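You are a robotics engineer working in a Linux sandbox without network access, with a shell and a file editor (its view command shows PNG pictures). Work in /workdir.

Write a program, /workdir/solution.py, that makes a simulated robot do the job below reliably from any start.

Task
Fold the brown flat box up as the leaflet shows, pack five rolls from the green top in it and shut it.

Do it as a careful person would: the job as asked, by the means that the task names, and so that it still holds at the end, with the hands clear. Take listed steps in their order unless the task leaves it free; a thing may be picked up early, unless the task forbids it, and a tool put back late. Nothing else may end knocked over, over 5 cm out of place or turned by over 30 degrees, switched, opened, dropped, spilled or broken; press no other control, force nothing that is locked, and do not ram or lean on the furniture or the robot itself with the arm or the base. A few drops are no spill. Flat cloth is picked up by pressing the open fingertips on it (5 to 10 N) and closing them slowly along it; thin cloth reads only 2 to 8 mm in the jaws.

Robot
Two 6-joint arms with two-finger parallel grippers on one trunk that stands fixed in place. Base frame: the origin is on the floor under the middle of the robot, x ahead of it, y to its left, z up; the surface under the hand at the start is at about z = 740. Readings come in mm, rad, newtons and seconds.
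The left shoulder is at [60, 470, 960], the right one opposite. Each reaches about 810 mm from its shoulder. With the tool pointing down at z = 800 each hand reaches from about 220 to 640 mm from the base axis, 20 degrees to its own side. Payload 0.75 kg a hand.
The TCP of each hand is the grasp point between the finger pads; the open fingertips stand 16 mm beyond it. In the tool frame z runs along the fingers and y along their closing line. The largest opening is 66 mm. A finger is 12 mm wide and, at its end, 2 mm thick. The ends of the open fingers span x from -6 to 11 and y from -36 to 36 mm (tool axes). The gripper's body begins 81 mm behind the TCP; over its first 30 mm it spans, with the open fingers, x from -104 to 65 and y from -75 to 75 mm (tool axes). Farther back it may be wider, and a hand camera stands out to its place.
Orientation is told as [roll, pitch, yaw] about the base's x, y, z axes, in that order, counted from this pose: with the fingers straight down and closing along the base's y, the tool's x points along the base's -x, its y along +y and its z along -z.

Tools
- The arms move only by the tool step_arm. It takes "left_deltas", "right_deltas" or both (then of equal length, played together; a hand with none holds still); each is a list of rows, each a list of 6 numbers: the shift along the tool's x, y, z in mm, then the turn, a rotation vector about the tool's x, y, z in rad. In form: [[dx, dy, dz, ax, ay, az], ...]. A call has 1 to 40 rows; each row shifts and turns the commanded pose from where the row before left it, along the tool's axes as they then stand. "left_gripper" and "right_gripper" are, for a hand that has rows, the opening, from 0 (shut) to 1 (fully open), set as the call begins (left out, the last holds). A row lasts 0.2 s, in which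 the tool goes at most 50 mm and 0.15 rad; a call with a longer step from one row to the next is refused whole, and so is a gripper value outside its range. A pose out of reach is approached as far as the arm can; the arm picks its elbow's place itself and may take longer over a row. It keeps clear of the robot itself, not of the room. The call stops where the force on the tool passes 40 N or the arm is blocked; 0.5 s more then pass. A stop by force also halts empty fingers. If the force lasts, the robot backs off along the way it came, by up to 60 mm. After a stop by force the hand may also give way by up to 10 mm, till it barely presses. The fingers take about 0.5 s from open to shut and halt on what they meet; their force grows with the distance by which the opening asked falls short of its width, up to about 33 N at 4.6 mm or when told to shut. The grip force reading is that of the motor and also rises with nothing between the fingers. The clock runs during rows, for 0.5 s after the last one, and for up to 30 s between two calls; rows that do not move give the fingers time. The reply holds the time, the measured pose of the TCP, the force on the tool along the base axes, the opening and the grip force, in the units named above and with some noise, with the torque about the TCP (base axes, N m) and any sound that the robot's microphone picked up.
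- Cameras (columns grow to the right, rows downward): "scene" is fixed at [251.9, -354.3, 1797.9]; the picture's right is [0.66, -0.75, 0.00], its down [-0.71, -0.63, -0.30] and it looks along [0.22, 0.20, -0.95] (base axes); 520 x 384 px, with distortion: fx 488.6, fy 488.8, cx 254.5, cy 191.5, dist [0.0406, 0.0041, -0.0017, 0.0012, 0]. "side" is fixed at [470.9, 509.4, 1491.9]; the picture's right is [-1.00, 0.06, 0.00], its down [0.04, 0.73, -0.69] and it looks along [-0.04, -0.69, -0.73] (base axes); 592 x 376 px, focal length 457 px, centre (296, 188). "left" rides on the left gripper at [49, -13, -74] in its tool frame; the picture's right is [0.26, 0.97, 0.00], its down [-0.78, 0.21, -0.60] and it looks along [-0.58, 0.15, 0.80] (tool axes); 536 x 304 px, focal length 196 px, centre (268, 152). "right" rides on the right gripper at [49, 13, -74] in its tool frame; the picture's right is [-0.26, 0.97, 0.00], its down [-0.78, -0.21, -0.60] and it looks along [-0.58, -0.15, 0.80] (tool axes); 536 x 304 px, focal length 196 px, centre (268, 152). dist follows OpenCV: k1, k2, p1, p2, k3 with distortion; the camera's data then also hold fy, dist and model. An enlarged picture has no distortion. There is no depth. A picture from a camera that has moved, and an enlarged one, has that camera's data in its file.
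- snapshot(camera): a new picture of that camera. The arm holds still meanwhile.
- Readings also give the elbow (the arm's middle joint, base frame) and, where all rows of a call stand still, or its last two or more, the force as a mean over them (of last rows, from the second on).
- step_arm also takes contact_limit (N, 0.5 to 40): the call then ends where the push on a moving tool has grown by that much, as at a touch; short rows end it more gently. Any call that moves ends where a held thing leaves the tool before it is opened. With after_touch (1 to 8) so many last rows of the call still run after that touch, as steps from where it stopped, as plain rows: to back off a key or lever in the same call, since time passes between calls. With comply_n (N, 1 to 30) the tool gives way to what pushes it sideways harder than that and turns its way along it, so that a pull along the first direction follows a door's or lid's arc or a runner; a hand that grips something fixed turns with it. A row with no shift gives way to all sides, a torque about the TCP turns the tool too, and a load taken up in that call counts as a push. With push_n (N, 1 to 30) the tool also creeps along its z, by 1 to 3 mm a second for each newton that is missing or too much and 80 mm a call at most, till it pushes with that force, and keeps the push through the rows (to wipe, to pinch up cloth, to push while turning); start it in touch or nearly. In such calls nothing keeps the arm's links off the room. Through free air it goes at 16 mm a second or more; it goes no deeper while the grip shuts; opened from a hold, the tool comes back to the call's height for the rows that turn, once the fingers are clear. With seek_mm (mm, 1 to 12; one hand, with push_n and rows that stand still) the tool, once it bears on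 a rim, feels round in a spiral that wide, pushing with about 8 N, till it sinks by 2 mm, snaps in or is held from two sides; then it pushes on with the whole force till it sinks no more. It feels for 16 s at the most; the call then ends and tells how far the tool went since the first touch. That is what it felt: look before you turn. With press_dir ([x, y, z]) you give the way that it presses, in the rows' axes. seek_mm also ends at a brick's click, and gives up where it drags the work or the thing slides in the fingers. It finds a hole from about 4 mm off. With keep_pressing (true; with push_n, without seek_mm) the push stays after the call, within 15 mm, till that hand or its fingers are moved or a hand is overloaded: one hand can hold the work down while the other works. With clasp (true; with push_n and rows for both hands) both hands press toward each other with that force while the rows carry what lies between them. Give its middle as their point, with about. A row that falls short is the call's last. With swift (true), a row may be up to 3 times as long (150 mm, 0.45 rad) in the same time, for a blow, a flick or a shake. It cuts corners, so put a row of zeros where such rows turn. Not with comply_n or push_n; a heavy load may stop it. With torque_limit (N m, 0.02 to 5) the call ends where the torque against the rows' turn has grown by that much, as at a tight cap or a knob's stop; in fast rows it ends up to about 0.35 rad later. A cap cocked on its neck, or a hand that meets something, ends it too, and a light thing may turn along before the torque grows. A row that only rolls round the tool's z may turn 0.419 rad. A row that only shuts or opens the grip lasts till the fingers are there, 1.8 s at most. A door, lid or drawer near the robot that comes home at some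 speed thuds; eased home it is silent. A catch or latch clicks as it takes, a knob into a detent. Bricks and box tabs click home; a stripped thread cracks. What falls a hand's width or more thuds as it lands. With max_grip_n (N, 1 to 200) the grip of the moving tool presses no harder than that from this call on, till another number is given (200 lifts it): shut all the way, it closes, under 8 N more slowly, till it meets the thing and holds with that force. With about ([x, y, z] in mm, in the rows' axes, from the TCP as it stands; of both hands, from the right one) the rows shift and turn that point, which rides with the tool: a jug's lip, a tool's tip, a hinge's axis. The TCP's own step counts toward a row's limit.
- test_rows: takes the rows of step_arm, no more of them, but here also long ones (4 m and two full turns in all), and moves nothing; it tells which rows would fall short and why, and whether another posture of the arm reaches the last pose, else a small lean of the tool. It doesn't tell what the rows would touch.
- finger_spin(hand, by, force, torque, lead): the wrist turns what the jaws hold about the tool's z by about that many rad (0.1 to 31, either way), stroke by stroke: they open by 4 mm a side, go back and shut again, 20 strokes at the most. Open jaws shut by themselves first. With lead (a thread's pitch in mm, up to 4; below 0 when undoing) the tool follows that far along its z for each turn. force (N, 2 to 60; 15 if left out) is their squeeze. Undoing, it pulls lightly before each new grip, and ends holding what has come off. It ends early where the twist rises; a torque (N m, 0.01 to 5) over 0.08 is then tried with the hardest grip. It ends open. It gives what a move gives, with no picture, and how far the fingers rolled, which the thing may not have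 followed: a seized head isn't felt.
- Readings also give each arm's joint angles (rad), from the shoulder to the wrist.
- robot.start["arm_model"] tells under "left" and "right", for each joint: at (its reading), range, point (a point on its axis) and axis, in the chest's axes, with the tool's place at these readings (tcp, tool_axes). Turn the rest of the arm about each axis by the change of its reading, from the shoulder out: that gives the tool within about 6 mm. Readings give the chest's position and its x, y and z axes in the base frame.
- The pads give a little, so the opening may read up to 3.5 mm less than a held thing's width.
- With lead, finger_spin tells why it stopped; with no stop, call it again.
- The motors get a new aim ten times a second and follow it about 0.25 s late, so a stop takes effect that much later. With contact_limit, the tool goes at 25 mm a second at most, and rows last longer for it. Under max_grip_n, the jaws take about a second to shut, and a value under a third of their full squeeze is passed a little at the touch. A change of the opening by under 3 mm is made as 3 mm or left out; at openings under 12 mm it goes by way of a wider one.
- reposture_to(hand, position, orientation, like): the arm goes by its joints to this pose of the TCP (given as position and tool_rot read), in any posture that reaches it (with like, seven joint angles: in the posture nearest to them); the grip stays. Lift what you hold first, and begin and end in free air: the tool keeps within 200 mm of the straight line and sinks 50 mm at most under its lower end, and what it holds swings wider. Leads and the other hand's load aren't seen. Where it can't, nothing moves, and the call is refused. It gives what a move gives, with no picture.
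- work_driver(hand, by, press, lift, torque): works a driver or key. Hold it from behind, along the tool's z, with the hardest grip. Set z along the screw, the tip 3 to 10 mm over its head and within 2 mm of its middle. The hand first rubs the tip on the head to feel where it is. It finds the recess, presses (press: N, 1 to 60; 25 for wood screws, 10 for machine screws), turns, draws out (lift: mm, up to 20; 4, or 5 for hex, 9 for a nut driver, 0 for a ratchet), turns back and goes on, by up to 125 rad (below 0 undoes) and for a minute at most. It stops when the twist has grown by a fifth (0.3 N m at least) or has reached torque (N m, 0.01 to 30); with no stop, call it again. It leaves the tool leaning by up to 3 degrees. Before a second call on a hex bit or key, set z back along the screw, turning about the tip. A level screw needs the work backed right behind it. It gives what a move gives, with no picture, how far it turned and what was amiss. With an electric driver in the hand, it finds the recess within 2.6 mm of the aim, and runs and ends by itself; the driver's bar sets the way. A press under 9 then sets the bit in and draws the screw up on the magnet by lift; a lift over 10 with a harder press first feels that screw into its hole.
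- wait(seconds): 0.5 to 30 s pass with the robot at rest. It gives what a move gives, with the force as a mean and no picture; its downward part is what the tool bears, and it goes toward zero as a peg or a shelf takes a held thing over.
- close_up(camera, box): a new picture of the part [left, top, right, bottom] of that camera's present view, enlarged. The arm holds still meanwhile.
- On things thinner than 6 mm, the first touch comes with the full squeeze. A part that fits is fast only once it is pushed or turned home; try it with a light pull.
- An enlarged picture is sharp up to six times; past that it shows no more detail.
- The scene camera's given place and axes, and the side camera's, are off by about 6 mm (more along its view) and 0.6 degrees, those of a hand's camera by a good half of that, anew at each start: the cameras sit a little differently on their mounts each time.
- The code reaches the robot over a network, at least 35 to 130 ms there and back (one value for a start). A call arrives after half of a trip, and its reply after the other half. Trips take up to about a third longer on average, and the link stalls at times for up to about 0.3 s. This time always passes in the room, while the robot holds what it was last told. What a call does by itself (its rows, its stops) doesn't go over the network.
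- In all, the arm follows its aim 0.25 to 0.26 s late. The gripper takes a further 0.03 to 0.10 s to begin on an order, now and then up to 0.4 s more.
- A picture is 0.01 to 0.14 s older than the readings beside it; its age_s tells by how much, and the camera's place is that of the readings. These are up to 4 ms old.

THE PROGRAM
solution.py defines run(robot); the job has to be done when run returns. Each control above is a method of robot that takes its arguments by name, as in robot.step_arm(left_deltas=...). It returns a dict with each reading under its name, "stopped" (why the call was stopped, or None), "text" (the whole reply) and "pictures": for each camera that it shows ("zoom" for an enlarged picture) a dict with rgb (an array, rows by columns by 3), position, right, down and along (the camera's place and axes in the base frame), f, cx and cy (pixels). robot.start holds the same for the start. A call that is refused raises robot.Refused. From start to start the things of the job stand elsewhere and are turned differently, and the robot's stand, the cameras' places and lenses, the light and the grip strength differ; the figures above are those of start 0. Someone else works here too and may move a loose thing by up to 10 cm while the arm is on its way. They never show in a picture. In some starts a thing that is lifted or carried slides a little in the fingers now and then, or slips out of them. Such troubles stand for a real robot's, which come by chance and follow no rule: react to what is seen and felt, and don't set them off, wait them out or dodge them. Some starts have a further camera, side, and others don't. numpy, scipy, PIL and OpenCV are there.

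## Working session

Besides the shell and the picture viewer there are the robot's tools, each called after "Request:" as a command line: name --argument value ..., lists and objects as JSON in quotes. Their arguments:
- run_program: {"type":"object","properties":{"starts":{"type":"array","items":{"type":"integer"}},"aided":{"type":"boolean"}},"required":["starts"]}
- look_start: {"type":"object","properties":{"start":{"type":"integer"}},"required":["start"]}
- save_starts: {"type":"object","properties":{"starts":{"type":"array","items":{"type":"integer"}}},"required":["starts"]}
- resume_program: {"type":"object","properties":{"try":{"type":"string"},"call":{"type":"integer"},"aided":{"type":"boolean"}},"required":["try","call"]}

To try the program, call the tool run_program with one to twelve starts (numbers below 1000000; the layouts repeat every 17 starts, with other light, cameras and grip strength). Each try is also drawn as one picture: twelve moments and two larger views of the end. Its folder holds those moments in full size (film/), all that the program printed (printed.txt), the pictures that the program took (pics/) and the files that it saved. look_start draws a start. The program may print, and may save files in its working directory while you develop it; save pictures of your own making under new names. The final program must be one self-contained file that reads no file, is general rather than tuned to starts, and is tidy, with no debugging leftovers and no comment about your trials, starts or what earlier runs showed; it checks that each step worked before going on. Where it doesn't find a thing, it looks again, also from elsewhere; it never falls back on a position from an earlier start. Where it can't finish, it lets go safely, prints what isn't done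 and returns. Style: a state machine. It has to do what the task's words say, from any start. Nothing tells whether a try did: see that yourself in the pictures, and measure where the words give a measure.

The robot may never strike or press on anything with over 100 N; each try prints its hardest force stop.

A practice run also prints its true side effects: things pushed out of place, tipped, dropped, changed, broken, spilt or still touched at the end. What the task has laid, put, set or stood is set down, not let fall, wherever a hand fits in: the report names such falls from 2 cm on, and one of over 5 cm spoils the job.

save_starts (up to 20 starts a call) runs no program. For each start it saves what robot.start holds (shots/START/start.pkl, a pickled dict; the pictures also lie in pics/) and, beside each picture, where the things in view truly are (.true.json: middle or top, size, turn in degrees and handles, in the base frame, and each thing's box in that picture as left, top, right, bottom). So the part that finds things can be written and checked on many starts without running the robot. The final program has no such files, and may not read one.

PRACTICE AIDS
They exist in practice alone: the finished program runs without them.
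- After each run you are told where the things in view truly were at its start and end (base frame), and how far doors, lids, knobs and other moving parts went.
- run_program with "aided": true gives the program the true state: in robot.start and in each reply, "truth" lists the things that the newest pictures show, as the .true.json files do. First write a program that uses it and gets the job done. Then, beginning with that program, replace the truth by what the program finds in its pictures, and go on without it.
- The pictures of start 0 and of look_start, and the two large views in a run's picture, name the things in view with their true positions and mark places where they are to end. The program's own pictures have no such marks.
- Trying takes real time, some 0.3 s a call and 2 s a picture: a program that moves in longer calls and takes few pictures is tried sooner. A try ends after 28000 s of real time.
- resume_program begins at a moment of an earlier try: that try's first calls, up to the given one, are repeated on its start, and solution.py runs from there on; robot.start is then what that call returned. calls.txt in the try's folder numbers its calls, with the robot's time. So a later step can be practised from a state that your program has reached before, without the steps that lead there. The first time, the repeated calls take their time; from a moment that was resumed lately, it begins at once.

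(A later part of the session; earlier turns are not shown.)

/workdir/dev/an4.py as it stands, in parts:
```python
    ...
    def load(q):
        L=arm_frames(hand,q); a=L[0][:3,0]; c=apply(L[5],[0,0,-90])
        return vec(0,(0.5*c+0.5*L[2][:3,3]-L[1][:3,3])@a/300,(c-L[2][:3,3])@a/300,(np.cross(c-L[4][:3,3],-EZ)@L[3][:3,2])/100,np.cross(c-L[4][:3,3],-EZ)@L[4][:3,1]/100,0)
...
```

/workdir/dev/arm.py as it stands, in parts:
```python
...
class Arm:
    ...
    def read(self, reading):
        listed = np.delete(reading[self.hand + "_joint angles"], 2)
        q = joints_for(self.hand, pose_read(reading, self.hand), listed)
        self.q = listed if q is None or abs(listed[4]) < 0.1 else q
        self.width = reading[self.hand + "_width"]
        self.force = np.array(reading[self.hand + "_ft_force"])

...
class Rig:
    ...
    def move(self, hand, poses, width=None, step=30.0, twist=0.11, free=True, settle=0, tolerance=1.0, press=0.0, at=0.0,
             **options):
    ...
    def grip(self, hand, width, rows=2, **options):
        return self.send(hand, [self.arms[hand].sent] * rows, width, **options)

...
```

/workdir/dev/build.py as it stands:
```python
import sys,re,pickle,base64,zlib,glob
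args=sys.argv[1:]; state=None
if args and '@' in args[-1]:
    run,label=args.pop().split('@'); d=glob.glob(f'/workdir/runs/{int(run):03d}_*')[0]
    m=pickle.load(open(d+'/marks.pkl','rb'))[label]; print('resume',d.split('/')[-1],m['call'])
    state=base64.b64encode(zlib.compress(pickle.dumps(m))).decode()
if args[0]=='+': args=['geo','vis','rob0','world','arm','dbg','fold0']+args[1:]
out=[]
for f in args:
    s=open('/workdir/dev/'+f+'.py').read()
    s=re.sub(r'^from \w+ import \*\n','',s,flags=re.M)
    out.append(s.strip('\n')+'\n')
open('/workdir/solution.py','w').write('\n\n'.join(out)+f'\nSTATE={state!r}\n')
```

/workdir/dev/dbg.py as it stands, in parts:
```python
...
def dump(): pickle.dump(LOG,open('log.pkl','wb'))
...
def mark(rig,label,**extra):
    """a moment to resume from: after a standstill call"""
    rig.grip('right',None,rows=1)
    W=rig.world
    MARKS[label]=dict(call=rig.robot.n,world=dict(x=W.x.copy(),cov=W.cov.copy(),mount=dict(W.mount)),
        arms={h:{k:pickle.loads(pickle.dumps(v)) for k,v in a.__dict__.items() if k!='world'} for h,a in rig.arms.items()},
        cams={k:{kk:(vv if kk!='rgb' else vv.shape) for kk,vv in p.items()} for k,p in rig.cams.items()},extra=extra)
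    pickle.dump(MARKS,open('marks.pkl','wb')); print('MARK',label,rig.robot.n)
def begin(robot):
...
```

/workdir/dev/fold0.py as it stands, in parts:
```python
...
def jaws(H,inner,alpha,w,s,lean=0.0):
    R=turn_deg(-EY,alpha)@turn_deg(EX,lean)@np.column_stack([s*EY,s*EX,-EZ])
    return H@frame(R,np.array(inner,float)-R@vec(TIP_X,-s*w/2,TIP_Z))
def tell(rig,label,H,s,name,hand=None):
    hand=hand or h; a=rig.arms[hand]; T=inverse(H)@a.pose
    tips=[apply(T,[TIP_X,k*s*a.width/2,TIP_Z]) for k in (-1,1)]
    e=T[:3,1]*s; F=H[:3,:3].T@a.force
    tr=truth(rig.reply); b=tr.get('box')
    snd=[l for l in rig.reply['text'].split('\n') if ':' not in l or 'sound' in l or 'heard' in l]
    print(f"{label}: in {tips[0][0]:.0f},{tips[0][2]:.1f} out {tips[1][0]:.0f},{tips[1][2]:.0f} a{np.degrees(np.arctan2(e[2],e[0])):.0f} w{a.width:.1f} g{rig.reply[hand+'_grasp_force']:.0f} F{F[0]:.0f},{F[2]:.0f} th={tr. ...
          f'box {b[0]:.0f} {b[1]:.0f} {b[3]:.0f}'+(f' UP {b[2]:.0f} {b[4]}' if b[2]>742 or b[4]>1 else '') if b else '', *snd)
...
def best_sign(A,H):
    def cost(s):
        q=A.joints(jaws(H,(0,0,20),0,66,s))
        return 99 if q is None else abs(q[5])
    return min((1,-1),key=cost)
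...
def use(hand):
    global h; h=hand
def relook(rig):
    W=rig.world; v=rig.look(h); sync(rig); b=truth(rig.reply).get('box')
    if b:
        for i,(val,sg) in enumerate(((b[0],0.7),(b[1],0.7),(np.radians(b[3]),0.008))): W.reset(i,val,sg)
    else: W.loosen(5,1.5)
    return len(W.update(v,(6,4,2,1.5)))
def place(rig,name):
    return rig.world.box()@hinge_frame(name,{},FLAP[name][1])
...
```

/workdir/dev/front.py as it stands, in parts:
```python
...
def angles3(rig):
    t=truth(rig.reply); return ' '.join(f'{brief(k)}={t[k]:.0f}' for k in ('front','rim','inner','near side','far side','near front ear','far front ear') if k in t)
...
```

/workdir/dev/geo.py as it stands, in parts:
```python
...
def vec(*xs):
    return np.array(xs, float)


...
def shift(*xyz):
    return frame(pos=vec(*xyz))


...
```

```bash
cd /workdir/dev; cat front.py two.py front2.py e21.py e17.py e18.py; cat ../p.sh ../last.sh
```

```text
from ear import *
def xz(a): return vec(cos(a),0,sin(a))
def chain(b,lip,r):
    return 52.9*xz(b)+7*xz(b+lip/2)+r*xz(b+lip)+vec(0,0,ZP-0.8)
def angles3(rig):
    t=truth(rig.reply); return ' '.join(f'{brief(k)}={t[k]:.0f}' for k in ('front','rim','inner','near side','far side','near front ear','far front ear') if k in t)
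def scoop_front(rig,a0=-12,top=132):
    W=rig.world; A=rig.arms[h]; b0=W.angle('front'); th=W.angle('rim')+W.angle('inner')
    g=min(chain(b0,th,50.5)[2]-1.5,22)
    def pose(H,b,lip,a,w,s):
        tip=chain(b,lip,50.5)+1.35*xz(b+lip-90)+g*xz(a-90)
        return jaws(H,tip-w*xz(a),a,w,s)
    need=lambda t:(g*math.tan(math.radians(90+a0-t))+2.7/max(sin(t-a0),0.3))
    w=min(need(b0+th)+14,66)
    print('SCOOP FRONT',round(b0),round(th),round(g),round(w))
    H,s=hover(rig,'front',lambda H,s,z:shift(0,0,z)@pose(H@shift(6,0,0),b0,th,a0,w,s),w,g+18)
    rig.move(h,[shift(0,0,g)@pose(H@shift(6,0,0),b0,th,a0,w,s),pose(H@shift(6,0,0),b0,th,a0,w,s)],step=12,settle=1); tell(rig,'astride '+angles3(rig),H,s,'inner')
    for t in np.linspace(b0+th,90+a0,4):
        w=need(t)
        rig.move(h,pose(H,b0,t-b0,a0,w,s),w-3 if t<89+a0 else 0,step=12,free=False); tell(rig,f't{t:.0f} w{w:.0f} '+angles3(rig),H,s,'inner')
    w=2
    def go(path,press,label):
        rig.move(h,[pose(H,b,l,b+l-90,w,s) for b,l in path],free=False,press=press,step=10,twist=0.08); tell(rig,label+' '+angles3(rig),H,s,'inner')
    go([(b0,l) for l in np.linspace(90+a0-b0,top,6)],6,'lip')
    for b in (30,60,75,88):
        go([(b,140-b)],9,f'front{b}')
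    go([(70,56),(46,62)],0,'back')
    rig.grip(h,30,rows=1); rig.move(h,A.pose@shift(0,0,-40)); tell(rig,'up '+angles3(rig),H,s,'inner'); sync(rig)
def roll_over(rig,r=36):
    W=rig.world; A=rig.arms[h]; b0=W.angle('front'); l0=W.angle('rim')+W.angle('inner')
    def pose(H,b,lip,a,w,s,off=0):
        d=b+lip; back=90+a+24.7
        corner=chain(b,lip,50.5)+1.35*xz(d-90)-(50.5-r)*xz(max(d,back))+off*xz(back-90)
        return jaws(H,corner+3*xz(a)*np.clip((195+a-d)/30,0,1),a,w,s)
    print('ROLL OVER',round(b0),round(l0))
    H,s=hover(rig,'front',lambda H,s,z:shift(0,0,z)@pose(H,b0,l0,25,66,s,12),66,25)
    rig.move(h,pose(H,b0,l0,25,66,s,6),step=12,settle=1); tell(rig,'at '+angles3(rig),H,s,'inner')
    for b,l,a,P in ((b0,l0,25,0),(55,85,22,4),(68,105,10,7),(80,125,0,9)):
        rig.move(h,pose(H,b,l,a,66,s),step=6,twist=0.06,free=False,press=P,at=-s*33); tell(rig,f'b{b:.0f} l{l:.0f} '+angles3(rig),H,s,'inner')
    for b,l,P in ((84,130,9),(88,145,8),(90,160,6),(90,172,3),(90,180,2)):
        p=pose(H,b,l,0,66,s); inner=apply(inverse(H)@p,vec(TIP_X,-s*33,TIP_Z))
        w=chain(b,0,0)[0]-7*cos(b)+1.35-inner[0]
        rig.move(h,pose(H,b,l,0,w,s),w if l<180 else 0,step=5,free=False,press=P,at=-s*w/2,max_grip_n=30); tell(rig,f'b{b:.0f} l{l:.0f} w{w:.0f} '+angles3(rig),H,s,'inner')
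    rig.grip(h,40,rows=1); tell(rig,'open '+angles3(rig),H,s,'inner'); rig.move(h,shift(0,0,70)@A.pose); tell(rig,'up '+angles3(rig),H,s,'inner'); sync(rig)
FLAP['front']=(52.9,0)
from front import *
def travel(rig,goal,w=None,z=870,**o):
    A=rig.arms[h]; a=A.pose.copy(); a[2,3]=max(a[2,3],z); b=goal.copy(); b[2,3]=max(b[2,3],z)
    qa,qb=A.joints(a),joints_for(h,b)
    if abs(qb[3])>2: qb=joints_for(h,b,np.zeros(6))
    way=[frame(arm_frames(h,qa+k*(qb-qa))[-1][:3,:3],a[:3,3]+k*(b[:3,3]-a[:3,3])) for k in np.linspace(0,1,7)]
    rig.move(h,way+[goal],w,step=45,twist=0.13,**o)
def slide(rig,goal,name='near side',v=0):
    use('right'); W=rig.world; A=rig.arms[h]; th=W.angle(name)
    H0=hinge_frame(name,{},v); s=best_sign(A,W.box()@H0); t=max(th,84)
    def pose(B,w,z=0): return shift(0,0,z)@astride(B@H0,36,t,t-90,w,s)
    up=A.pose.copy(); up[2,3]=max(up[2,3],870)
    rig.move(h,[up,pose(W.box(),40,70),pose(W.box(),40,45)],40,max_grip_n=200); relook(rig); B=W.box()
    rig.move(h,pose(B,40),step=15,settle=1); rig.move(h,pose(B,2),0,free=False)
    rig.move(h,[pose(between(B,goal,k),2,1.5) for k in np.linspace(0,1,6)]+[pose(goal,2)],free=False,step=20,twist=0.06)
    rig.grip(h,40,rows=1); rig.move(h,pose(goal,40,70))
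    W.x[POSE]=*goal[:2,3],yaw_of(goal); relook(rig); print('slid',W.x[:2],np.degrees(W.x[2]))
def hand_at(p,toward,tilt,spin=0):
    """fingers tilted toward an azimuth; spin 0: the camera looks that way"""
    return frame(turn_deg(EZ,toward)@turn_deg(-EY,tilt)@turn_deg(EZ,spin)@DOWN,p)
def calibrate_left(rig):
    use('left'); W=rig.world; A=rig.arms[h]; c=apply(W.box(),vec(0,150,0))
    rig.move(h,frame(DOWN,(300,200,950)),66)
    for d,z,az,tilt,spin in (((-20,90),130,-80,20,0),((-90,70),110,-60,15,-45),((20,70),100,-70,35,50),((-50,40),90,-75,40,-70)):
        rig.move(h,hand_at(c+vec(*d,z),az,tilt,spin)); print(relook(rig),np.degrees(W.x[JOINT_OFFSET['left']]),A.miss())
def grasp_pose(A,p,spin=0):
    az=math.degrees(math.atan2(*(p-SHOULDER[A.hand])[1::-1]))
    for tilt in range(0,50,5):
        T=hand_at(p,az,tilt,spin)
        if np.linalg.norm(apply(shift(0,0,80)@T,vec(0,0,-HAND))-SHOULDER[A.hand])<590: return T
def move_roll(rig,hand,p,q):
    use(hand); A=rig.arms[h]; T=grasp_pose(A,vec(*p[:2],TABLE_Z+19)); G=frame(turn(EZ*(math.atan2(*(vec(*q,0)-SHOULDER[h])[1::-1])-math.atan2(*(T[:3,3]-SHOULDER[h])[1::-1])))@T[:3,:3],(*q,TABLE_Z+20))
    T=T@shift(-TIP_X,0,-6*(T[2,2]>-0.95))
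    rig.move(h,[shift(0,0,70)@T,shift(0,0,30)@T],66,settle=1,max_grip_n=200); rig.move(h,T,step=15,settle=1); rig.grip(h,0); print('roll w',A.width)
    rig.move(h,[shift(0,0,60)@T,shift(0,0,60)@G,G],settle=1); rig.grip(h,66,rows=1); rig.move(h,shift(0,0,70)@G)
def pin(rig,hand,u,v,toward,tilt=30,P=24):
    use(hand); A=rig.arms[h]; B=rig.world.box()
    def T(z):
        t=hand_at((0,0,0),toward,tilt,180); return B@frame(t[:3,:3],vec(u,v,z)-t[:3,:3]@vec(-2.1,0,TIP_Z))
    travel(rig,T(90),50,max_grip_n=200); rig.move(h,T(10),step=25,settle=1)
    rig.send(h,A.commands([T(2)],4,0.1)+A.commands([T(1)],0.3,0.1,P)); say(rig,'pinned',h)
    return T
def unpin(rig,hand,T):
    use(hand); A=rig.arms[h]
    rig.send(h,A.commands([T(5)],2,0.1)+A.commands([T(110)],30,0.1))
def two_tips(H,a,b,s):
    """outer fingertip at a, inner at b"""
    d=a-b; w=np.linalg.norm(d)
    return jaws(H,b,math.degrees(math.atan2(d[2],d[0])),w,s),w
def front_job(rig):
    W=rig.world; T=pin(rig,'right',0,-35,90)
    use('left'); A=rig.arms[h]; lip=W.angle('rim')+W.angle('inner'); H=place(rig,'front'); s=best_sign(A,H)
    def outer(p,a,w=66): return jaws(H,p-w*xz(a),a,w,s)
    travel(rig,outer(vec(110,0,40),-35),66); relook(rig); H=place(rig,'front')
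    rig.move(h,[outer(vec(80,0,12),-35),outer(vec(62,0,3),-35)],step=12,settle=2); tell(rig,'near '+angles3(rig),H,s,'front')
    rig.move(h,outer(vec(56,0,0),-35),step=4,free=False,press=3,at=s*33); tell(rig,'down '+angles3(rig),H,s,'front')
    def on_wall(b): return outer(np.interp(b,(0,25,92),(48,48,48))*xz(b)+1.35*xz(b-90)+vec(0,0,1.5),np.interp(b,(0,45),(-35,-40)))
    for bs in ((0,),(5,10,20,30,45),(55,65,75,85,96)):
        rig.move(h,[on_wall(b) for b in bs],step=4,free=False); tell(rig,f'b{bs[-1]} '+angles3(rig),H,s,'front')
    rig.move(h,[on_wall(b) for b in (80,65,50)]+[shift(0,0,0)@H@shift(25,0,0)@inverse(H)@on_wall(45)],step=8,free=False); tell(rig,'off '+angles3(rig),H,s,'front')
    rig.move(h,H@shift(60,0,30)@inverse(H)@on_wall(45)); sync(rig)
    mark(rig,'raised',T=None)
def roll_left(rig,r=33):
    use('left'); W=rig.world; A=rig.arms[h]; b0=W.angle('front'); l0=W.angle('rim')+W.angle('inner')
    H=place(rig,'front')@shift(0,0,0); s=best_sign(A,H); H=H@shift(0,15*np.sign(H[0,1])*-1,0)
    lean=max((-15,15),key=lambda l:jaws(H,(0,0,0),0,0,s,l)[0,2])
    def tip(b,l,off=0):
        rim=min(l-5,88); p=52.9*xz(b)+7*xz(b+rim)+r*xz(b+l)
        return p+(1.35+off)*xz(b+l-90)+3*EX*np.clip((190-b-l)/40,0,1)
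    def pose(p,a,w): return jaws(H,p,a,w,s,lean)
    rig.move(h,[pose(tip(b0,l0,30),-20,66),pose(tip(b0,l0,8),-20,66)],66,step=15,settle=1); tell(rig,'at '+angles3(rig),H,s,'front')
    for path in (((b0,l0),(58,79),(70,90)),((78,94),(86,98))):
        rig.move(h,[pose(tip(b,l),-20,66) for b,l in path],step=4,free=False,settle=1,tolerance=3); tell(rig,f'{path[-1]} '+angles3(rig),H,s,'front')
    for l,a in ((105,-20),(122,-15),(140,-10),(155,-6),(168,-3),(180,0)):
        p=tip(90,l); w=(1.35-p[0])/cos(a)
        rig.move(h,pose(p,a,w),w if l<180 else 0,step=4,twist=0.06,free=False,press=np.interp(l,(100,180),(6,2)),at=-s*w/2,max_grip_n=200); tell(rig,f'l{l:.0f} w{w:.0f} p{p[0]:.0f},{p[2]:.0f} '+angles3(rig),H,s,'front')
    rig.grip(h,40,rows=1); tell(rig,'open '+angles3(rig),H,s,'front'); rig.move(h,shift(0,0,70)@A.pose); tell(rig,'up '+angles3(rig),H,s,'front'); sync(rig)
from two import *
def lip_point(b,l,r,off=0):
    """on the lip's outer face, r from the rim's crease"""
    return 52.9*xz(b)+7*xz(b+min(0.75*l,90))+(r-7)*xz(b+l)+(1.35+off)*xz(b+l-90)
def front_up(rig):
    W=rig.world
    use('left'); A=rig.arms[h]; H=place(rig,'front'); s=best_sign(A,H)
    def outer(p,a=-35,w=66): return jaws(H,p-w*xz(a),a,w,s)
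    T=lambda l:tell(rig,l+' '+angles3(rig),H,s,'front')
    travel(rig,outer(vec(135,0,50),-20),66); relook(rig); H=place(rig,'front')
    rig.move(h,[outer(vec(125,0,15),-20),outer(vec(118,0,4),-20)],step=12,settle=2); T('near')
    rig.move(h,outer(vec(116,0,-0.5),-20),step=2,free=False,press=3,at=s*33); T('down')
    rig.move(h,outer(vec(104,0,-0.5),-20),step=3,free=False,press=3,at=s*33); T('push')
    rim=vec(52.9,0,0)
    for ls in ((5,10,15,25,35),(45,55,68)):
        rig.move(h,[outer(rim+np.interp(l,(10,70),(51,50))*xz(l),np.interp(l,(20,70),(-20,0))) for l in ls],step=3,free=False); T(f'l{ls[-1]}')
    rig.move(h,[outer(rim+53*xz(50),-10),outer(rim+62*xz(40),-15),outer(rim+72*xz(30),-25),outer(vec(128,0,12))],step=8,free=False); T('off'); relook(rig); H=place(rig,'front')
    l0=W.angle('rim')+W.angle('inner'); g=min((lip_point(0,l0,57.5)[2]-2)/sin(50),32)
    assert g>5
    def tip(b,l): return lip_point(b,l,57.5)-g*xz(max(b+l,50))
    rig.move(h,[outer(tip(0,l0)+vec(20,0,1)),outer(tip(0,l0)+vec(4,0,0))],step=10,settle=1); T(f'under g{g:.0f}')
    rig.move(h,[outer(tip(b,l)) for b,l in ((0,l0),(0,35),(5,50))],step=5,free=False); T('on')
    for path in (((10,45,20),(20,42,14)),((35,38,14),(50,36,14),(65,36,14),(80,36,14),(94,36,14))):
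        rig.move(h,[outer(lip_point(*p)) for p in path],step=5,free=False); T(f'{path[-1]}')
    rig.move(h,[outer(lip_point(b,l,14)) for b,l in ((70,30),(50,25))]+[outer(lip_point(45,22,14,25))],step=10,free=False); T('off')
    sync(rig)
def side_pose(B,name,r,t,du=0,dz=0,v=-25):
    k=1 if 'far' in name else -1
    R=turn_deg(EY,-k*(t-90))@hand_at((0,0,0),90,25,180)[:3,:3]
    return B@frame(R,vec(k*(106.5+r*cos(t)+du),v,r*sin(t)+dz)-R@vec(TIP_X,0,TIP_Z))
def hold_side(rig,name,t=94,press=0):
    use('right'); A=rig.arms[h]; B=rig.world.box()
    pose=lambda *a:side_pose(B,name,*a)
    up=A.pose.copy(); up[2,3]=max(up[2,3],TABLE_Z+90)
    rig.move(h,[up,pose(30,90,8,45)],44,step=25,max_grip_n=200)
    rig.move(h,pose(30,90,8),step=15,settle=1)
    rig.move(h,[pose(30,90,4),pose(30,t),pose(30,t)],0,free=False)
    if press: rig.move(h,pose(29.5,t),step=0.2,press=press)
    say(rig,'hold '+name,h)
def drop_side(rig,name):
    use('right'); B=rig.world.box()
    rig.move(h,side_pose(B,name,30,92),free=False); rig.grip(h,30,rows=1); rig.move(h,side_pose(B,name,30,90,0,50)); say(rig,'off',h)
def roll2(rig,r=33,u=-35):
    W=rig.world; b0=W.angle('front'); l0=W.angle('rim')+W.angle('inner')
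    assert b0>30
    use('left'); A=rig.arms[h]
    H=place(rig,'front'); s=best_sign(A,H); H=H@shift(0,u*np.sign(H[0,1]),0)
    lean=max((-10,10),key=lambda l:jaws(H,(0,0,0),0,0,s,l)[0,2])
    T=lambda l:tell(rig,l+' '+angles3(rig),H,s,'front','left')
    def pose(p,a,w): return jaws(H,p+3*xz(a),a,w,s,lean)
    rig.move(h,[shift(0,0,45)@A.pose,pose(lip_point(b0,l0,70,50),-48,40)])
    R=rig.arms['right']; p=W.tool('right',R.aim); rig.send('right',R.commands([shift(0,0,0.5)@p],0.2,0.1)+R.commands([shift(0,0,8)@p],3,0.1))
    hold_side(rig,'near side',press=7); use('left')
    rig.move(h,[pose(lip_point(b0,l0,r+5,30),-48,40),pose(lip_point(b0,l0,r,8),-48,40)],40,step=15,settle=1); T('at')
    for path,w in ((((b0,l0,-48),(65,25,-42),(85,30,-36)),40),(((92,40,-32),(92,60,-30)),50),(((92,82,-28),),50)):
        rig.move(h,[pose(lip_point(b,l,r),a,w) for b,l,a in path],w,step=4,free=False,settle=1,tolerance=2); T(f'{path[-1]} {lip_point(*path[-1][:2],r)}')
    mark(rig,'held')
    drop_side(rig,'near side'); hold_side(rig,'far side'); drop_side(rig,'far side')
    shot(rig,'set'); T('set')
    mark(rig,'set')
    use('left')
    for b,l,a in ((90,92,-25),(90,110,-20),(90,125,-15),(90,140,-10),(90,155,-6),(90,168,-3),(90,180,0)):
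        p=lip_point(b,l,r+4); p=p+3*xz(a)*np.clip((150-l)/40,0,1); w=(1.35+45*cos(b)-p[0])/cos(a)
        rig.move(h,jaws(H,p,a,w,s,lean),w if l<180 else 0,step=4,twist=0.06,free=False,press=np.interp(l,(100,180),(4,2)),at=-s*w/2,max_grip_n=200); T(f'l{l:.0f} w{w:.0f} p{p[0]:.0f},{p[2]:.0f}')
    rig.grip(h,40,rows=1); T('open'); rig.move(h,shift(0,0,70)@A.pose); T('up'); sync(rig)
from front2 import *
def tuck_in(rig,u=-35):
    use('left'); A=rig.arms[h]
    H=place(rig,'front'); s=best_sign(A,H); H=H@shift(0,u*np.sign(H[0,1]),0)
    lean=max((-10,10),key=lambda l:jaws(H,(0,0,0),0,0,s,l)[0,2])
    T=lambda l:tell(rig,l+' '+angles3(rig),H,s,'front','left')
    for l,a,r,P in ((92,-25,38,4),(112,-20,40,6),(130,-12,43,7),(145,-5,47,7),(156,0,51,7),(168,2,52,5),(180,2,52,4)):
        p=lip_point(90,l,r); p=p+3*xz(a)*np.clip((150-l)/40,0,1); w=(1.35-p[0])/cos(a)
        rig.move(h,jaws(H,p,a,w,s,lean),w if l<180 else 0,step=4,twist=0.06,free=False,press=P,at=-s*w/2*(l<150),max_grip_n=200); T(f'l{l:.0f} w{w:.0f} p{p[0]:.0f},{p[2]:.0f}')
    print(rig.reply['text'][-300:])
    rig.grip(h,14,rows=2); T('open'); rig.grip(h,30,rows=1); T('open'); rig.move(h,shift(0,0,70)@A.pose); T('up'); sync(rig)
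def run(robot):
  try:
    rig=begin(robot); W=rig.world
    tuck_in(rig)
    mark(rig,'tray')
  finally:
    dump(); print(' '*2600)
from two import *
def side(rig,name,end):
    W=rig.world
    for k in range(6):
        if W.angle(name)>=13: break
        lever(rig,name)
    scoop(rig,name)
    crease(rig,name,end=end,force=18)
def run(robot):
  try:
    rig=begin(robot); W=rig.world
    side(rig,'near side',173)
    mark(rig,'near')
    side(rig,'far side',173)
    mark(rig,'sides')
  finally:
    dump(); print(' '*2600)
from front2 import *
def run(robot):
  try:
    rig=begin(robot); W=rig.world
    slide(rig,flat_frame(400,-280,0))
    rig.move('right',frame(DOWN,(350,-420,950)))
    calibrate_left(rig)
    for p,q in (((347,76),(300,290)),((447,82),(400,290)),((310,-24),(310,200)),((440,-20),(440,200))):
        move_roll(rig,'left',p,q)
    rig.move('left',frame(DOWN,(300,250,950)))
    slide(rig,flat_frame(385,-100,0))
    pin(rig,'right',0,-35,90)
    mark(rig,'B')
    front_up(rig)
    mark(rig,'raised')
  finally:
    dump(); print(' '*2600)
#!/bin/bash
d=$(/workdir/last.sh); echo $d; grep -v '^ *$' $d/printed.txt | cut -c1-${2:-170} | tail -n +${1:-1}
#!/bin/bash
ls -d /workdir/runs/* | sort | tail -${1:-1}
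```

```bash
cd /workdir; ls runs | tail -15; ls runs/039_start2; cat runs/039_start2/printed.txt | cut -c1-250 | head -40; ls start0/pics pics | head -30
```

```text
025_start2
026_start2
027_start2
028_start2
029_start2
030_start2
031_start2
032_start2
033_start2
034_start2
035_start2
036_start2
037_start2
038_start2
039_start2
calls.txt
film
film.png
log.pkl
marks.pkl
printed.txt
solution.py
l92 w40 p-35,54 front=89 rim=84 inner=12 NS=89 FS=89 NFE=90 FFE=90: in -32,53.3 out 5,37 a-24 w40.3 g0 F11,6 th=88.9 box 389 -108 -2
l112 w39 p-35,42 front=90 rim=98 inner=18 NS=90 FS=90 NFE=90 FFE=90: in -33,41.4 out 5,28 a-19 w40.3 g1 F14,10 th=89.9 box 389 -108 -2
l130 w36 p-34,30 front=90 rim=98 inner=41 NS=90 FS=90 NFE=90 FFE=90: in -31,26.5 out 5,19 a-11 w36.5 g1 F12,7 th=90.2 box 389 -107 -2
l145 w32 p-31,21 front=90 rim=98 inner=52 NS=90 FS=90 NFE=90 FFE=90: in -26,16.0 out 5,14 a-4 w30.8 g2 F18,7 th=90.3 box 389 -104 -2
l156 w27 p-26,13 front=90 rim=98 inner=60 NS=90 FS=90 NFE=90 FFE=90: in -24,12.3 out 2,12 a0 w25.8 g6 F21,11 th=90.3 box 389 -106 -2
l168 w19 p-18,9 front=89 rim=96 inner=64 NS=90 FS=90 NFE=90 FFE=90: in -23,11.8 out 1,12 a1 w23.9 g30 F20,9 th=89.3 box 389 -107 -2
l180 w10 p-8,8 front=89 rim=75 inner=95 NS=88 FS=88 NFE=90 FFE=90: in -15,12.6 out 1,13 a1 w16.0 g29 F-2,-2 th=89.1 box 390 -108 -2
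9.6
right_grasp_force: 0.2
right_joint angles: [0.515, 0.641, 0.0, 1.424, 0.499, 0.852, 1.84]
right_elbow: [257.9, -358.1, 1164.9]
left joints allow a turn about the tool's z of: [4.014, -1.92]
chest position: [-0.1, -0.1, 960.2]
chest axes: [[1.0, 0.0, 0.0001], [0.0, 1.0, 0.0], [-0.0001, 0.0, 1.0]]
STOPPED stopped in row 2 (left hand): the held thing left the tool; the commanded pose is now the measured one
open front=89 rim=72 inner=101 NS=88 FS=88 NFE=90 FFE=90: in -13,12.7 out 1,13 a1 w14.1 g7 F7,1 th=89.3 box 390 -108 -2
open front=89 rim=72 inner=101 NS=88 FS=88 NFE=90 FFE=90: in -21,12.7 out 9,13 a1 w30.0 g0 F13,-0 th=89.3 box 390 -108 -2
up front=89 rim=72 inner=101 NS=88 FS=88 NFE=90 FFE=90: in -21,89.9 out 9,90 a0 w30.0 g0 F4,-7 th=89.3 box 390 -108 -2
MARK tray 422
                                                                                                                                                                                                                                                          
pics:

start0/pics:
000_left.json
000_left.png
000_right.json
000_right.png
000_scene.json
000_scene.png
000_side.json
000_side.png
```

View /workdir/start0/pics/000_scene.png

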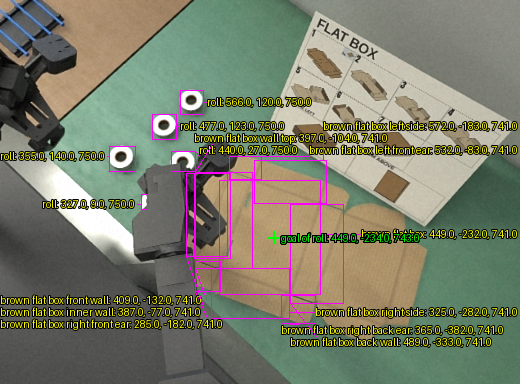

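View /workdir/runs/039_start2/film.png

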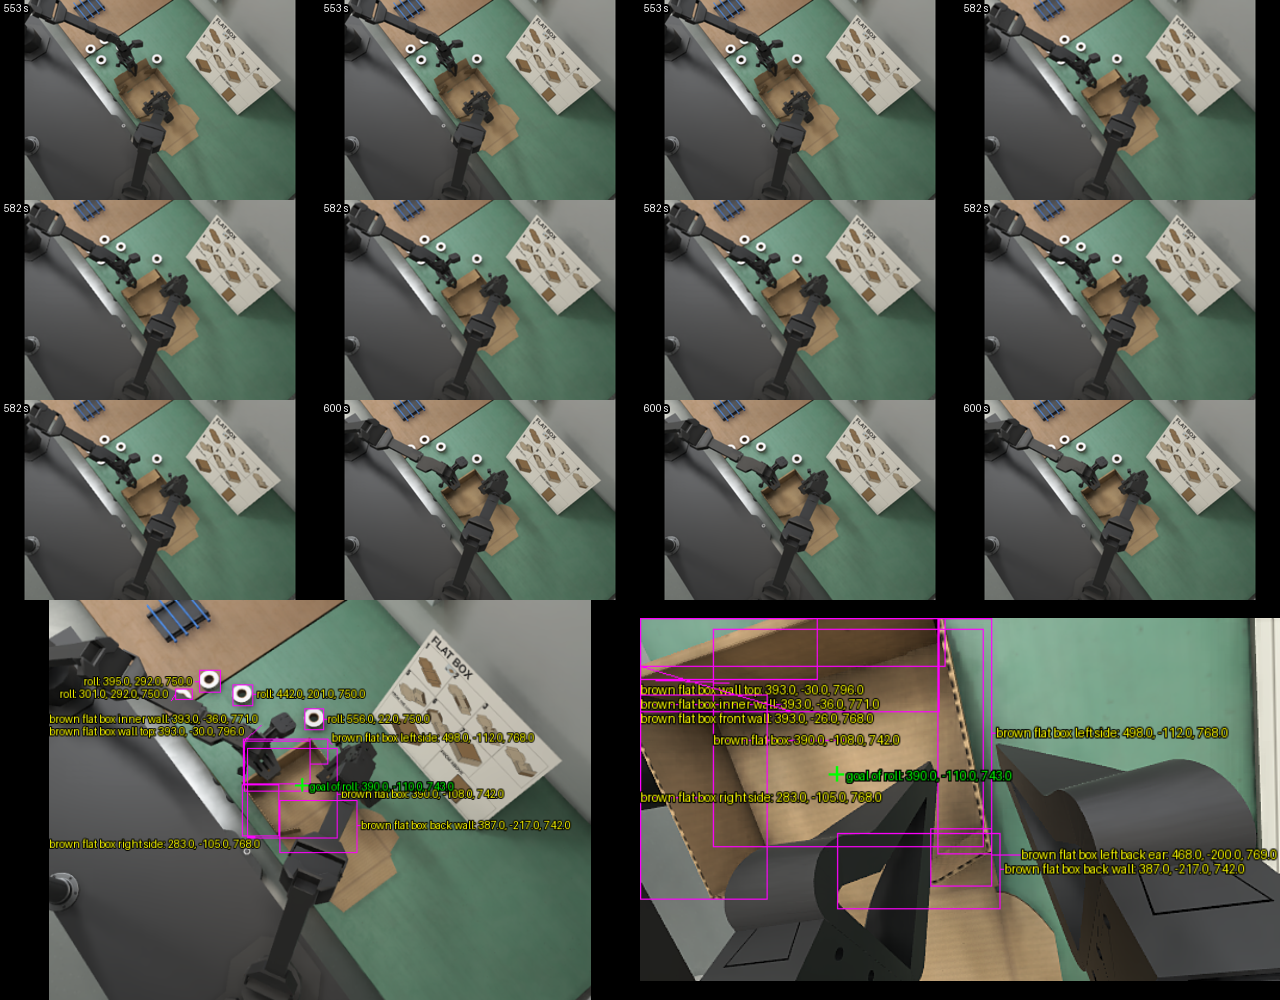

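```bash
cd /workdir; ls tmp | head -80; ls shots/2 shots/2/pics; python3 -c "
import json
for t in json.load(open('shots/2/pics/000_scene.true.json')) if isinstance(json.load(open('shots/2/pics/000_scene.true.json')),list) else [json.load(open('shots/2/pics/000_scene.true.json'))]: print(t)"
```

```text
a.png
b.png
blank.png
cal14.pkl
m.png
m1.png
m2.png
shots/2:
pics
start.pkl

shots/2/pics:
000_left.json
000_left.png
000_left.true.json
000_right.json
000_right.png
000_right.true.json
000_scene.json
000_scene.png
000_scene.true.json
000_side.json
000_side.png
000_side.true.json
{'time_s': 0.0, 'things': [{'name': 'brown flat box', 'centre': [435.0, -249.0, 741.0], 'size': [213.0, 163.0, 3.0], 'yaw': 179.0, 'tilt': 0, 'foot_top_z': [740.0, 743.0], 'box': [230, 167, 328, 259]}, {'name': 'roll', 'centre': [347.0, 76.0, 750.0], 'size': [54.0, 53.0, 20.0], 'yaw': -33.0, 'tilt': 0, 'foot_top_z': [740.0, 760.0], 'box': [174, 131, 194, 152]}, {'name': 'brown flat box inside', 'top': [435.0, -250.0, 743.0], 'size': [186.0, 126.0], 'yaw': 179.0}, {'name': 'roll', 'centre': [310.0, -24.0, 750.0], 'size': [54.0, 53.0, 20.0], 'yaw': -65.0, 'tilt': 0, 'foot_top_z': [740.0, 760.0], 'box': [184, 165, 204, 186]}, {'name': 'roll', 'centre': [440.0, -20.0, 750.0], 'size': [54.0, 53.0, 20.0], 'yaw': 10.0, 'tilt': 0, 'foot_top_z': [740.0, 760.0], 'box': [220, 138, 240, 158]}, {'name': 'roll', 'centre': [447.0, 82.0, 750.0], 'size': [54.0, 53.0, 20.0], 'yaw': 29.0, 'tilt': 0, 'foot_top_z': [740.0, 760.0], 'box': [201, 110, 220, 131]}, {'name': 'roll', 'centre': [556.0, 22.0, 750.0], 'size': [54.0, 53.0, 20.0], 'yaw': 82.0, 'tilt': 0, 'foot_top_z': [740.0, 760.0], 'box': [245, 104, 263, 124]}, {'name': 'brown flat box right side', 'centre': [302.0, -246.0, 741.0], 'moves': 'turns', 'axis': [0.02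, 1.0, 0.0], 'pivot': [329.0, -247.0, 741.0], 'now': 0.0, 'shut_open': [90.0, 0.0], 'box': [216, 212, 266, 270]}, {'name': 'brown flat box front wall', 'centre': [437.0, -140.0, 741.0], 'moves': 'turns', 'axis': [1.0, -0.02, 0.0], 'pivot': [437.0, -167.0, 741.0], 'now': -0.0, 'shut_open': [90.0, 0.0], 'box': [219, 161, 292, 211]}, {'name': 'brown flat box back wall', 'centre': [433.0, -357.0, 741.0], 'moves': 'turns', 'axis': [-1.0, 0.02, 0.0], 'pivot': [434.0, -330.0, 741.0], 'now': -0.0, 'shut_open': [90.0, 0.0], 'box': [267, 213, 341, 275]}, {'name': 'brown flat box right front ear', 'centre': [304.0, -139.0, 741.0], 'handles': [[309.0, -116.0, 741.0]], 'moves': 'turns', 'axis': [1.0, -0.02, 0.0], 'pivot': [303.0, -168.0, 741.0], 'now': -0.0, 'shut_open': [90.0, 0.0], 'box': [207, 196, 230, 223]}, {'name': 'brown flat box wall top', 'centre': [438.0, -111.0, 741.0], 'moves': 'turns', 'axis': [1.0, -0.02, 0.0], 'pivot': [438.0, -114.0, 741.0], 'now': -0.0, 'shut_open': [90.0, 0.0], 'box': [219, 185, 232, 196]}, {'name': 'brown flat box right back ear', 'centre': [300.0, -354.0, 741.0], 'handles': [[304.0, -376.0, 741.0]], 'moves': 'turns', 'axis': [-1.0, 0.02, 0.0], 'pivot': [300.0, -324.0, 741.0], 'now': 0.0, 'shut_open': [90.0, 0.0], 'box': [250, 259, 278, 286]}, {'name': 'brown flat box inner wall', 'centre': [438.0, -81.0, 741.0], 'handles': [[439.0, -63.0, 741.0]], 'moves': 'turns', 'axis': [1.0, -0.02, 0.0], 'pivot': [438.0, -107.0, 741.0], 'now': -0.0, 'shut_open': [90.0, 0.0], 'box': [209, 148, 253, 193]}, {'name': 'brown flat box left side', 'centre': [568.0, -251.0, 741.0], 'moves': 'turns', 'axis': [-0.02, -1.0, 0.0], 'pivot': [542.0, -251.0, 741.0], 'now': 0.0, 'shut_open': [90.0, 0.0], 'box': [293, 157, 343, 212]}, {'name': 'brown flat box left front ear',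 'centre': [570.0, -144.0, 741.0], 'handles': [[560.0, -121.0, 741.0]], 'moves': 'turns', 'axis': [1.0, -0.02, 0.0], 'pivot': [570.0, -173.0, 741.0], 'now': -0.0, 'shut_open': [90.0, 0.0], 'box': [289, 152, 307, 167]}]}
```

```bash
cd /workdir/dev; cat > e22.py <<'EOF'
from e21 import *
def click(rig,u,z=8):
    use('left'); A=rig.arms[h]
    H=place(rig,'front'); s=best_sign(A,H); H=H@shift(0,u*np.sign(H[0,1]),0)
    lean=max((-10,10),key=lambda l:jaws(H,(0,0,0),0,0,s,l)[0,2])
    T=lambda l:tell(rig,l+' '+angles3(rig),H,s,'front','left')
    def pose(w,z,a=1,mid=-5): return jaws(H,vec(mid-w/2,0,z),a,w,s,lean)
    rig.move(h,pose(36,70),36,max_grip_n=200); rig.move(h,pose(36,z),step=15,settle=1); T('down')
    for k in range(3):
        rig.grip(h,0,rows=3); T('shut')
    for P in (5,10,16):
        rig.move(h,pose(10,z-0.5),press=P,step=0.2); T(f'press{P}')
    rig.move(h,pose(10,z),step=0.2); T('release')
    rig.grip(h,30,rows=2); T('open'); rig.move(h,pose(30,70)); T('up')
def run(robot):
  try:
    rig=begin(robot); W=rig.world
    click(rig,-55)
    click(rig,55)
    mark(rig,'clicked')
  finally:
    dump(); print(' '*2600)
EOF
sed -i '/^def run(robot):/,$d' e21.py; python3 build.py + fold1 ear front two front2 e21 e22 "39@tray"
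```

```text
resume 039_start2 422
```

Request:
resume_program --try "039_start2" --call 422 --aided true

```text
start 2: the program crashed; ended at 614 s after 12 calls; force stops 0; side effects: none; picture: runs/040_start2/film.png
truly, at the start (base frame, mm): brown flat box middle [435.0, -249.0, 741.0], turned 179.0 degrees; roll middle [347.0, 76.0, 750.0], turned -33.0 degrees; brown flat box inside top [435.0, -250.0, 743.0], turned 179.0 degrees; roll middle [310.0, -24.0, 750.0], turned -65.0 degrees; roll middle [440.0, -20.0, 750.0], turned 10.0 degrees; roll middle [447.0, 82.0, 750.0], turned 29.0 degrees; roll middle [556.0, 22.0, 750.0], turned 82.0 degrees; brown flat box right side middle [302.0, -246.0, 741.0], turned to 0.0 degrees (shut 90.0, open 0.0); brown flat box front wall middle [437.0, -140.0, 741.0], turned to -0.0 degrees (shut 90.0, open 0.0); brown flat box back wall middle [433.0, -357.0, 741.0], turned to -0.0 degrees (shut 90.0, open 0.0); brown flat box right front ear middle [304.0, -139.0, 741.0], turned to -0.0 degrees (shut 90.0, open 0.0); brown flat box wall top middle [438.0, -111.0, 741.0], turned to -0.0 degrees (shut 90.0, open 0.0); brown flat box right back ear middle [300.0, -354.0, 741.0], turned to 0.0 degrees (shut 90.0, open 0.0); brown flat box inner wall middle [438.0, -81.0, 741.0], turned to -0.0 degrees (shut 90.0, open 0.0); brown flat box left side middle [568.0, -251.0, 741.0], turned to 0.0 degrees (shut 90.0, open 0.0); brown flat box left front ear middle [570.0, -144.0, 741.0], turned to -0.0 degrees (shut 90.0, open 0.0)
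truly, at the end (base frame, mm): brown flat box middle [392.0, -109.0, 741.0], turned 178.0 degrees; roll middle [301.0, 292.0, 750.0], turned -16.0 degrees; brown flat box inside top [392.0, -111.0, 743.0], turned 178.0 degrees; roll middle [395.0, 292.0, 750.0], turned 46.0 degrees; roll middle [310.0, 202.0, 750.0], turned -48.0 degrees; roll middle [442.0, 201.0, 750.0], turned 27.0 degrees; roll middle [556.0, 22.0, 750.0], turned 82.0 degrees; brown flat box right front ear middle [317.0, -28.0, 769.0], turned to 89.6 degrees (shut 90.0, open 0.0); brown flat box wall top middle [395.0, -31.0, 796.0], turned to 69.8 degrees (shut 90.0, open 0.0); brown flat box left side middle [500.0, -113.0, 768.0], turned to 88.4 degrees (shut 90.0, open 0.0); brown flat box inner wall middle [395.0, -35.0, 771.0], turned to 108.5 degrees (shut 90.0, open 0.0); brown flat box front wall middle [395.0, -28.0, 768.0], turned to 89.8 degrees (shut 90.0, open 0.0); brown flat box left back ear middle [469.0, -201.0, 769.0], turned to 67.7 degrees (shut 90.0, open 0.0); brown flat box right side middle [285.0, -106.0, 768.0], turned to 88.4 degrees (shut 90.0, open 0.0); brown flat box left front ear middle [473.0, -33.0, 769.0], turned to 89.6 degrees (shut 90.0, open 0.0); brown flat box back wall middle [389.0, -217.0, 742.0], turned to 0.1 degrees (shut 90.0, open 0.0)
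truly, parts that move: brown flat box right side turns from 90 (shut) to 0 (open) degrees: 0 at the start, 0 to 90 on the way, 88.4 at the end; brown flat box front wall turns from 90 (shut) to 0 (open) degrees: -0 at the start, -0 to 90.5 on the way, 89.8 at the end; brown flat box back wall turns from 90 (shut) to 0 (open) degrees: -0 at the start, -0 to 0.4 on the way, 0.1 at the end; brown flat box right front ear turns from 90 (shut) to 0 (open) degrees: -0 at the start, -0 to 90 on the way, 89.6 at the end; brown flat box wall top turns from 90 (shut) to 0 (open) degrees: -0 at the start, -0 to 98.2 on the way, 69.8 at the end; brown flat box right back ear turns from 90 (shut) to 0 (open) degrees: 0 at the start, 0 to 66.3 on the way, 66.2 at the end; brown flat box inner wall turns from 90 (shut) to 0 (open) degrees: -0 at the start, -0 to 110.8 on the way, 108.5 at the end; brown flat box left side turns from 90 (shut) to 0 (open) degrees: 0 at the start, 0 to 90.1 on the way, 88.4 at the end
                                                                                                                                                                                                                                                                                                                                                                                                                                                                                                                                                                                                                                                                                                                                                                                                                                                                                                                                                                                                                                                                                                                                                                                                                                                                                                                                                                                                                                      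                                                                                                                                                                                                                                                                                                                  
Traceback (most recent call last):
  File "solution.py", line 1251, in run
    click(rig,55)
    ~~~~~^^^^^^^^
  File "solution.py", line 1240, in click
    rig.move(h,pose(36,70),36,max_grip_n=200); rig.move(h,pose(36,z),step=15,settle=1); T('down')
    ~~~~~~~~^^^^^^^^^^^^^^^^^^^^^^^^^^^^^^^^^
  File "solution.py", line 655, in move
    self.send(hand, arm.commands(poses, step, twist, press, at), width, **options)
                    ~~~~~~~~~~~~^^^^^^^^^^^^^^^^^^^^^^^^^^^^^^^
  File "solution.py", line 577, in commands
    raise RuntimeError("out of reach")
RuntimeError: out of reach
```

```bash
/workdir/p.sh 1 220
```

```text
/workdir/runs/040_start2
down front=89 rim=72 inner=101 NS=88 FS=88 NFE=90 FFE=90: in -23,4.6 out 13,5 a1 w36.1 g0 F19,2 th=89.3 box 390 -108 -2
shut front=90 rim=69 inner=111 NS=88 FS=88 NFE=90 FFE=90: in -9,5.0 out -1,5 a1 w8.4 g33 F14,3 th=90.1 box 391 -109 -2
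shut front=90 rim=69 inner=111 NS=88 FS=88 NFE=90 FFE=90: in -9,5.0 out -1,5 a1 w8.4 g33 F13,3 th=90.1 box 391 -109 -2
shut front=90 rim=69 inner=111 NS=88 FS=88 NFE=90 FFE=90: in -9,5.0 out -1,5 a1 w8.4 g33 F11,3 th=90.1 box 391 -110 -2
press5 front=90 rim=70 inner=110 NS=88 FS=88 NFE=90 FFE=90: in -10,4.8 out -1,5 a1 w8.4 g33 F7,8 th=90.2 box 391 -110 -2
press10 front=90 rim=70 inner=110 NS=88 FS=88 NFE=90 FFE=90: in -10,4.7 out -2,5 a1 w8.4 g33 F-3,13 th=90.1 box 391 -110 -2
press16 front=90 rim=71 inner=110 NS=88 FS=88 NFE=90 FFE=90: in -10,4.7 out -1,5 a0 w8.4 g33 F-5,18 th=90.0 box 391 -110 -2
release front=90 rim=71 inner=109 NS=88 FS=88 NFE=90 FFE=90: in -9,6.2 out -1,6 a1 w8.4 g33 F16,1 th=90.0 box 392 -110 -2 UP 744 1
open front=90 rim=70 inner=108 NS=88 FS=88 NFE=90 FFE=90: in -21,6.3 out 10,7 a1 w30.4 g0 F8,1 th=89.8 box 392 -109 -2
up front=90 rim=70 inner=108 NS=88 FS=88 NFE=90 FFE=90: in -21,70.4 out 10,71 a1 w30.4 g0 F1,-6 th=89.8 box 392 -109 -2
Traceback (most recent call last):
  File "solution.py", line 1251, in run
    click(rig,55)
    ~~~~~^^^^^^^^
  File "solution.py", line 1240, in click
    rig.move(h,pose(36,70),36,max_grip_n=200); rig.move(h,pose(36,z),step=15,settle=1); T('down')
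    ~~~~~~~~^^^^^^^^^^^^^^^^^^^^^^^^^^^^^^^^^
  File "solution.py", line 655, in move
    self.send(hand, arm.commands(poses, step, twist, press, at), width, **options)
                    ~~~~~~~~~~~~^^^^^^^^^^^^^^^^^^^^^^^^^^^^^^^
  File "solution.py", line 577, in commands
    raise RuntimeError("out of reach")
RuntimeError: out of reach
```

```bash
cd /workdir; tail -15 runs/040_start2/calls.txt | cut -c1-300; grep -il "click\|sound" runs/*/printed.txt runs/*/calls.txt | head; ls runs/040_start2/film
```

```text
420 597.6 s step_arm
421 598.9 s step_arm
422 599.7 s step_arm
423 601.0 s step_arm
424 602.5 s step_arm
425 603.3 s step_arm
426 604.7 s step_arm
427 605.9 s step_arm
428 607.0 s step_arm
429 608.4 s step_arm
430 609.3 s step_arm
431 610.1 s step_arm
432 611.3 s step_arm
433 612.4 s step_arm
434 613.6 s step_arm
runs/040_start2/printed.txt
00_587s.png
01_587s.png
02_587s.png
03_587s.png
04_587s.png
05_587s.png
06_614s.png
07_614s.png
08_614s.png
09_614s.png
10_614s.png
11_614s.png
```

View /workdir/runs/040_start2/film.png

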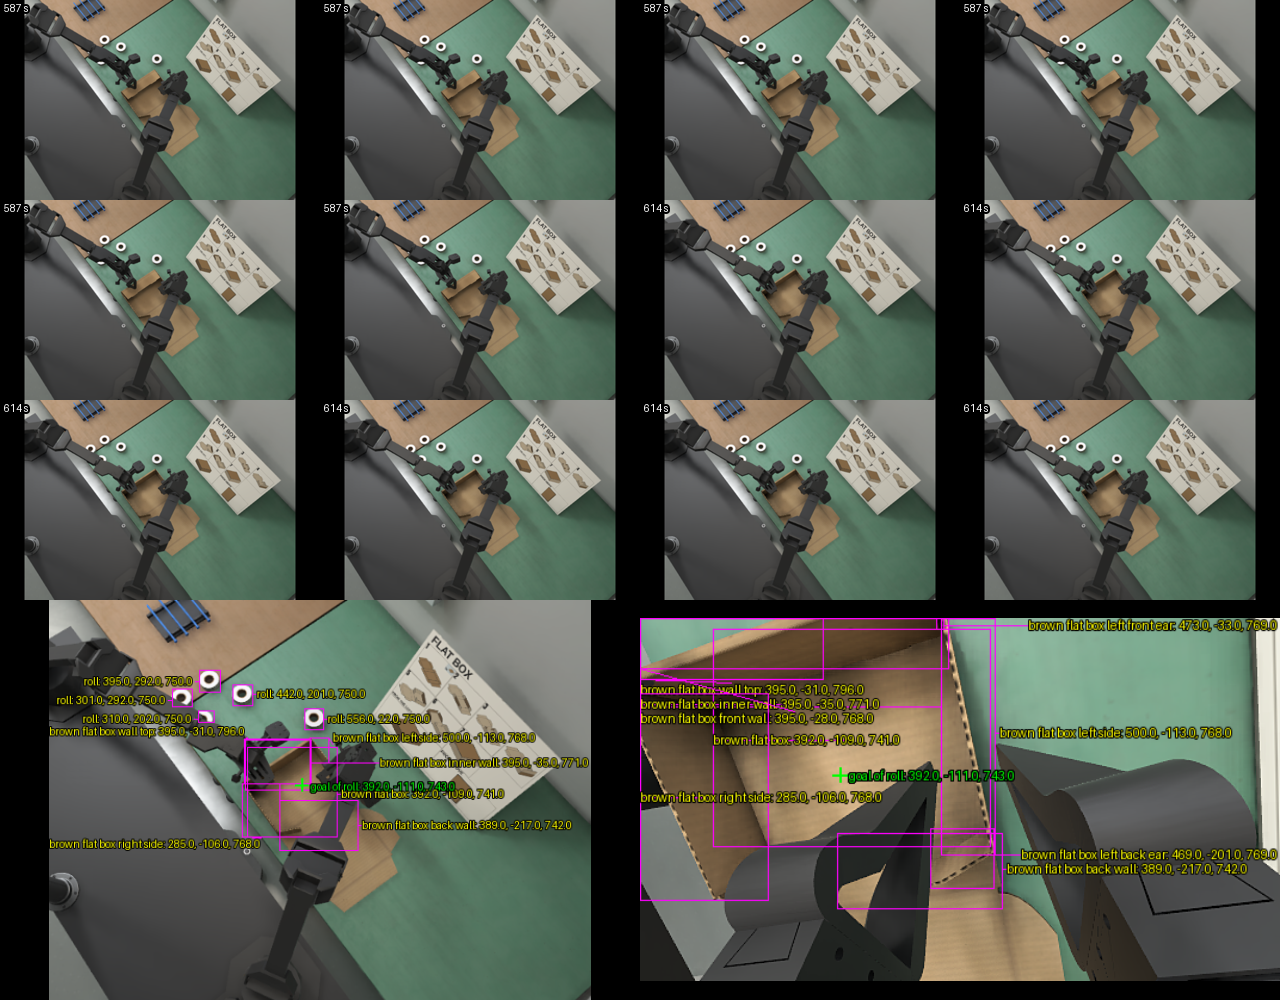

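```bash
cd /workdir/dev; python3 - <<'EOF'
s=open('e22.py').read()
s=s[:s.index('def run')]
s+='''def press_rim(rig,u):
    use('left'); A=rig.arms[h]
    H=place(rig,'front'); s=best_sign(A,H); H=H@shift(0,u*np.sign(H[0,1]),0)
    lean=max((-15,15),key=lambda l:jaws(H,(0,0,0),0,0,s,l)[0,2])
    T=lambda l:tell(rig,l+' '+angles3(rig),H,s,'front','left')
    def pose(z): return jaws(H,vec(-5,0,z),0,0,s,lean)
    rig.move(h,pose(70),0,max_grip_n=200); relook(rig); rig.move(h,pose(62),step=15,settle=2); T('over')
    rig.move(h,pose(57),step=3,free=False); T('touch')
    for P in (4,8,12,18,24):
        rig.move(h,pose(55-P/10),press=P,step=0.5); T(f'press{P}')
    print(rig.reply.keys())
    rig.move(h,pose(55),step=0.5); T('release')
    rig.move(h,pose(70)); T('up')
def run(robot):
  try:
    rig=begin(robot); W=rig.world
    click(rig,-55)
    press_rim(rig,-20)
    mark(rig,'clicked')
  finally:
    dump(); print(' '*2600)
'''
open('e22.py','w').write(s)
EOF
python3 build.py + fold1 ear front two front2 e21 e22 "39@tray"
```

```text
resume 039_start2 422
```

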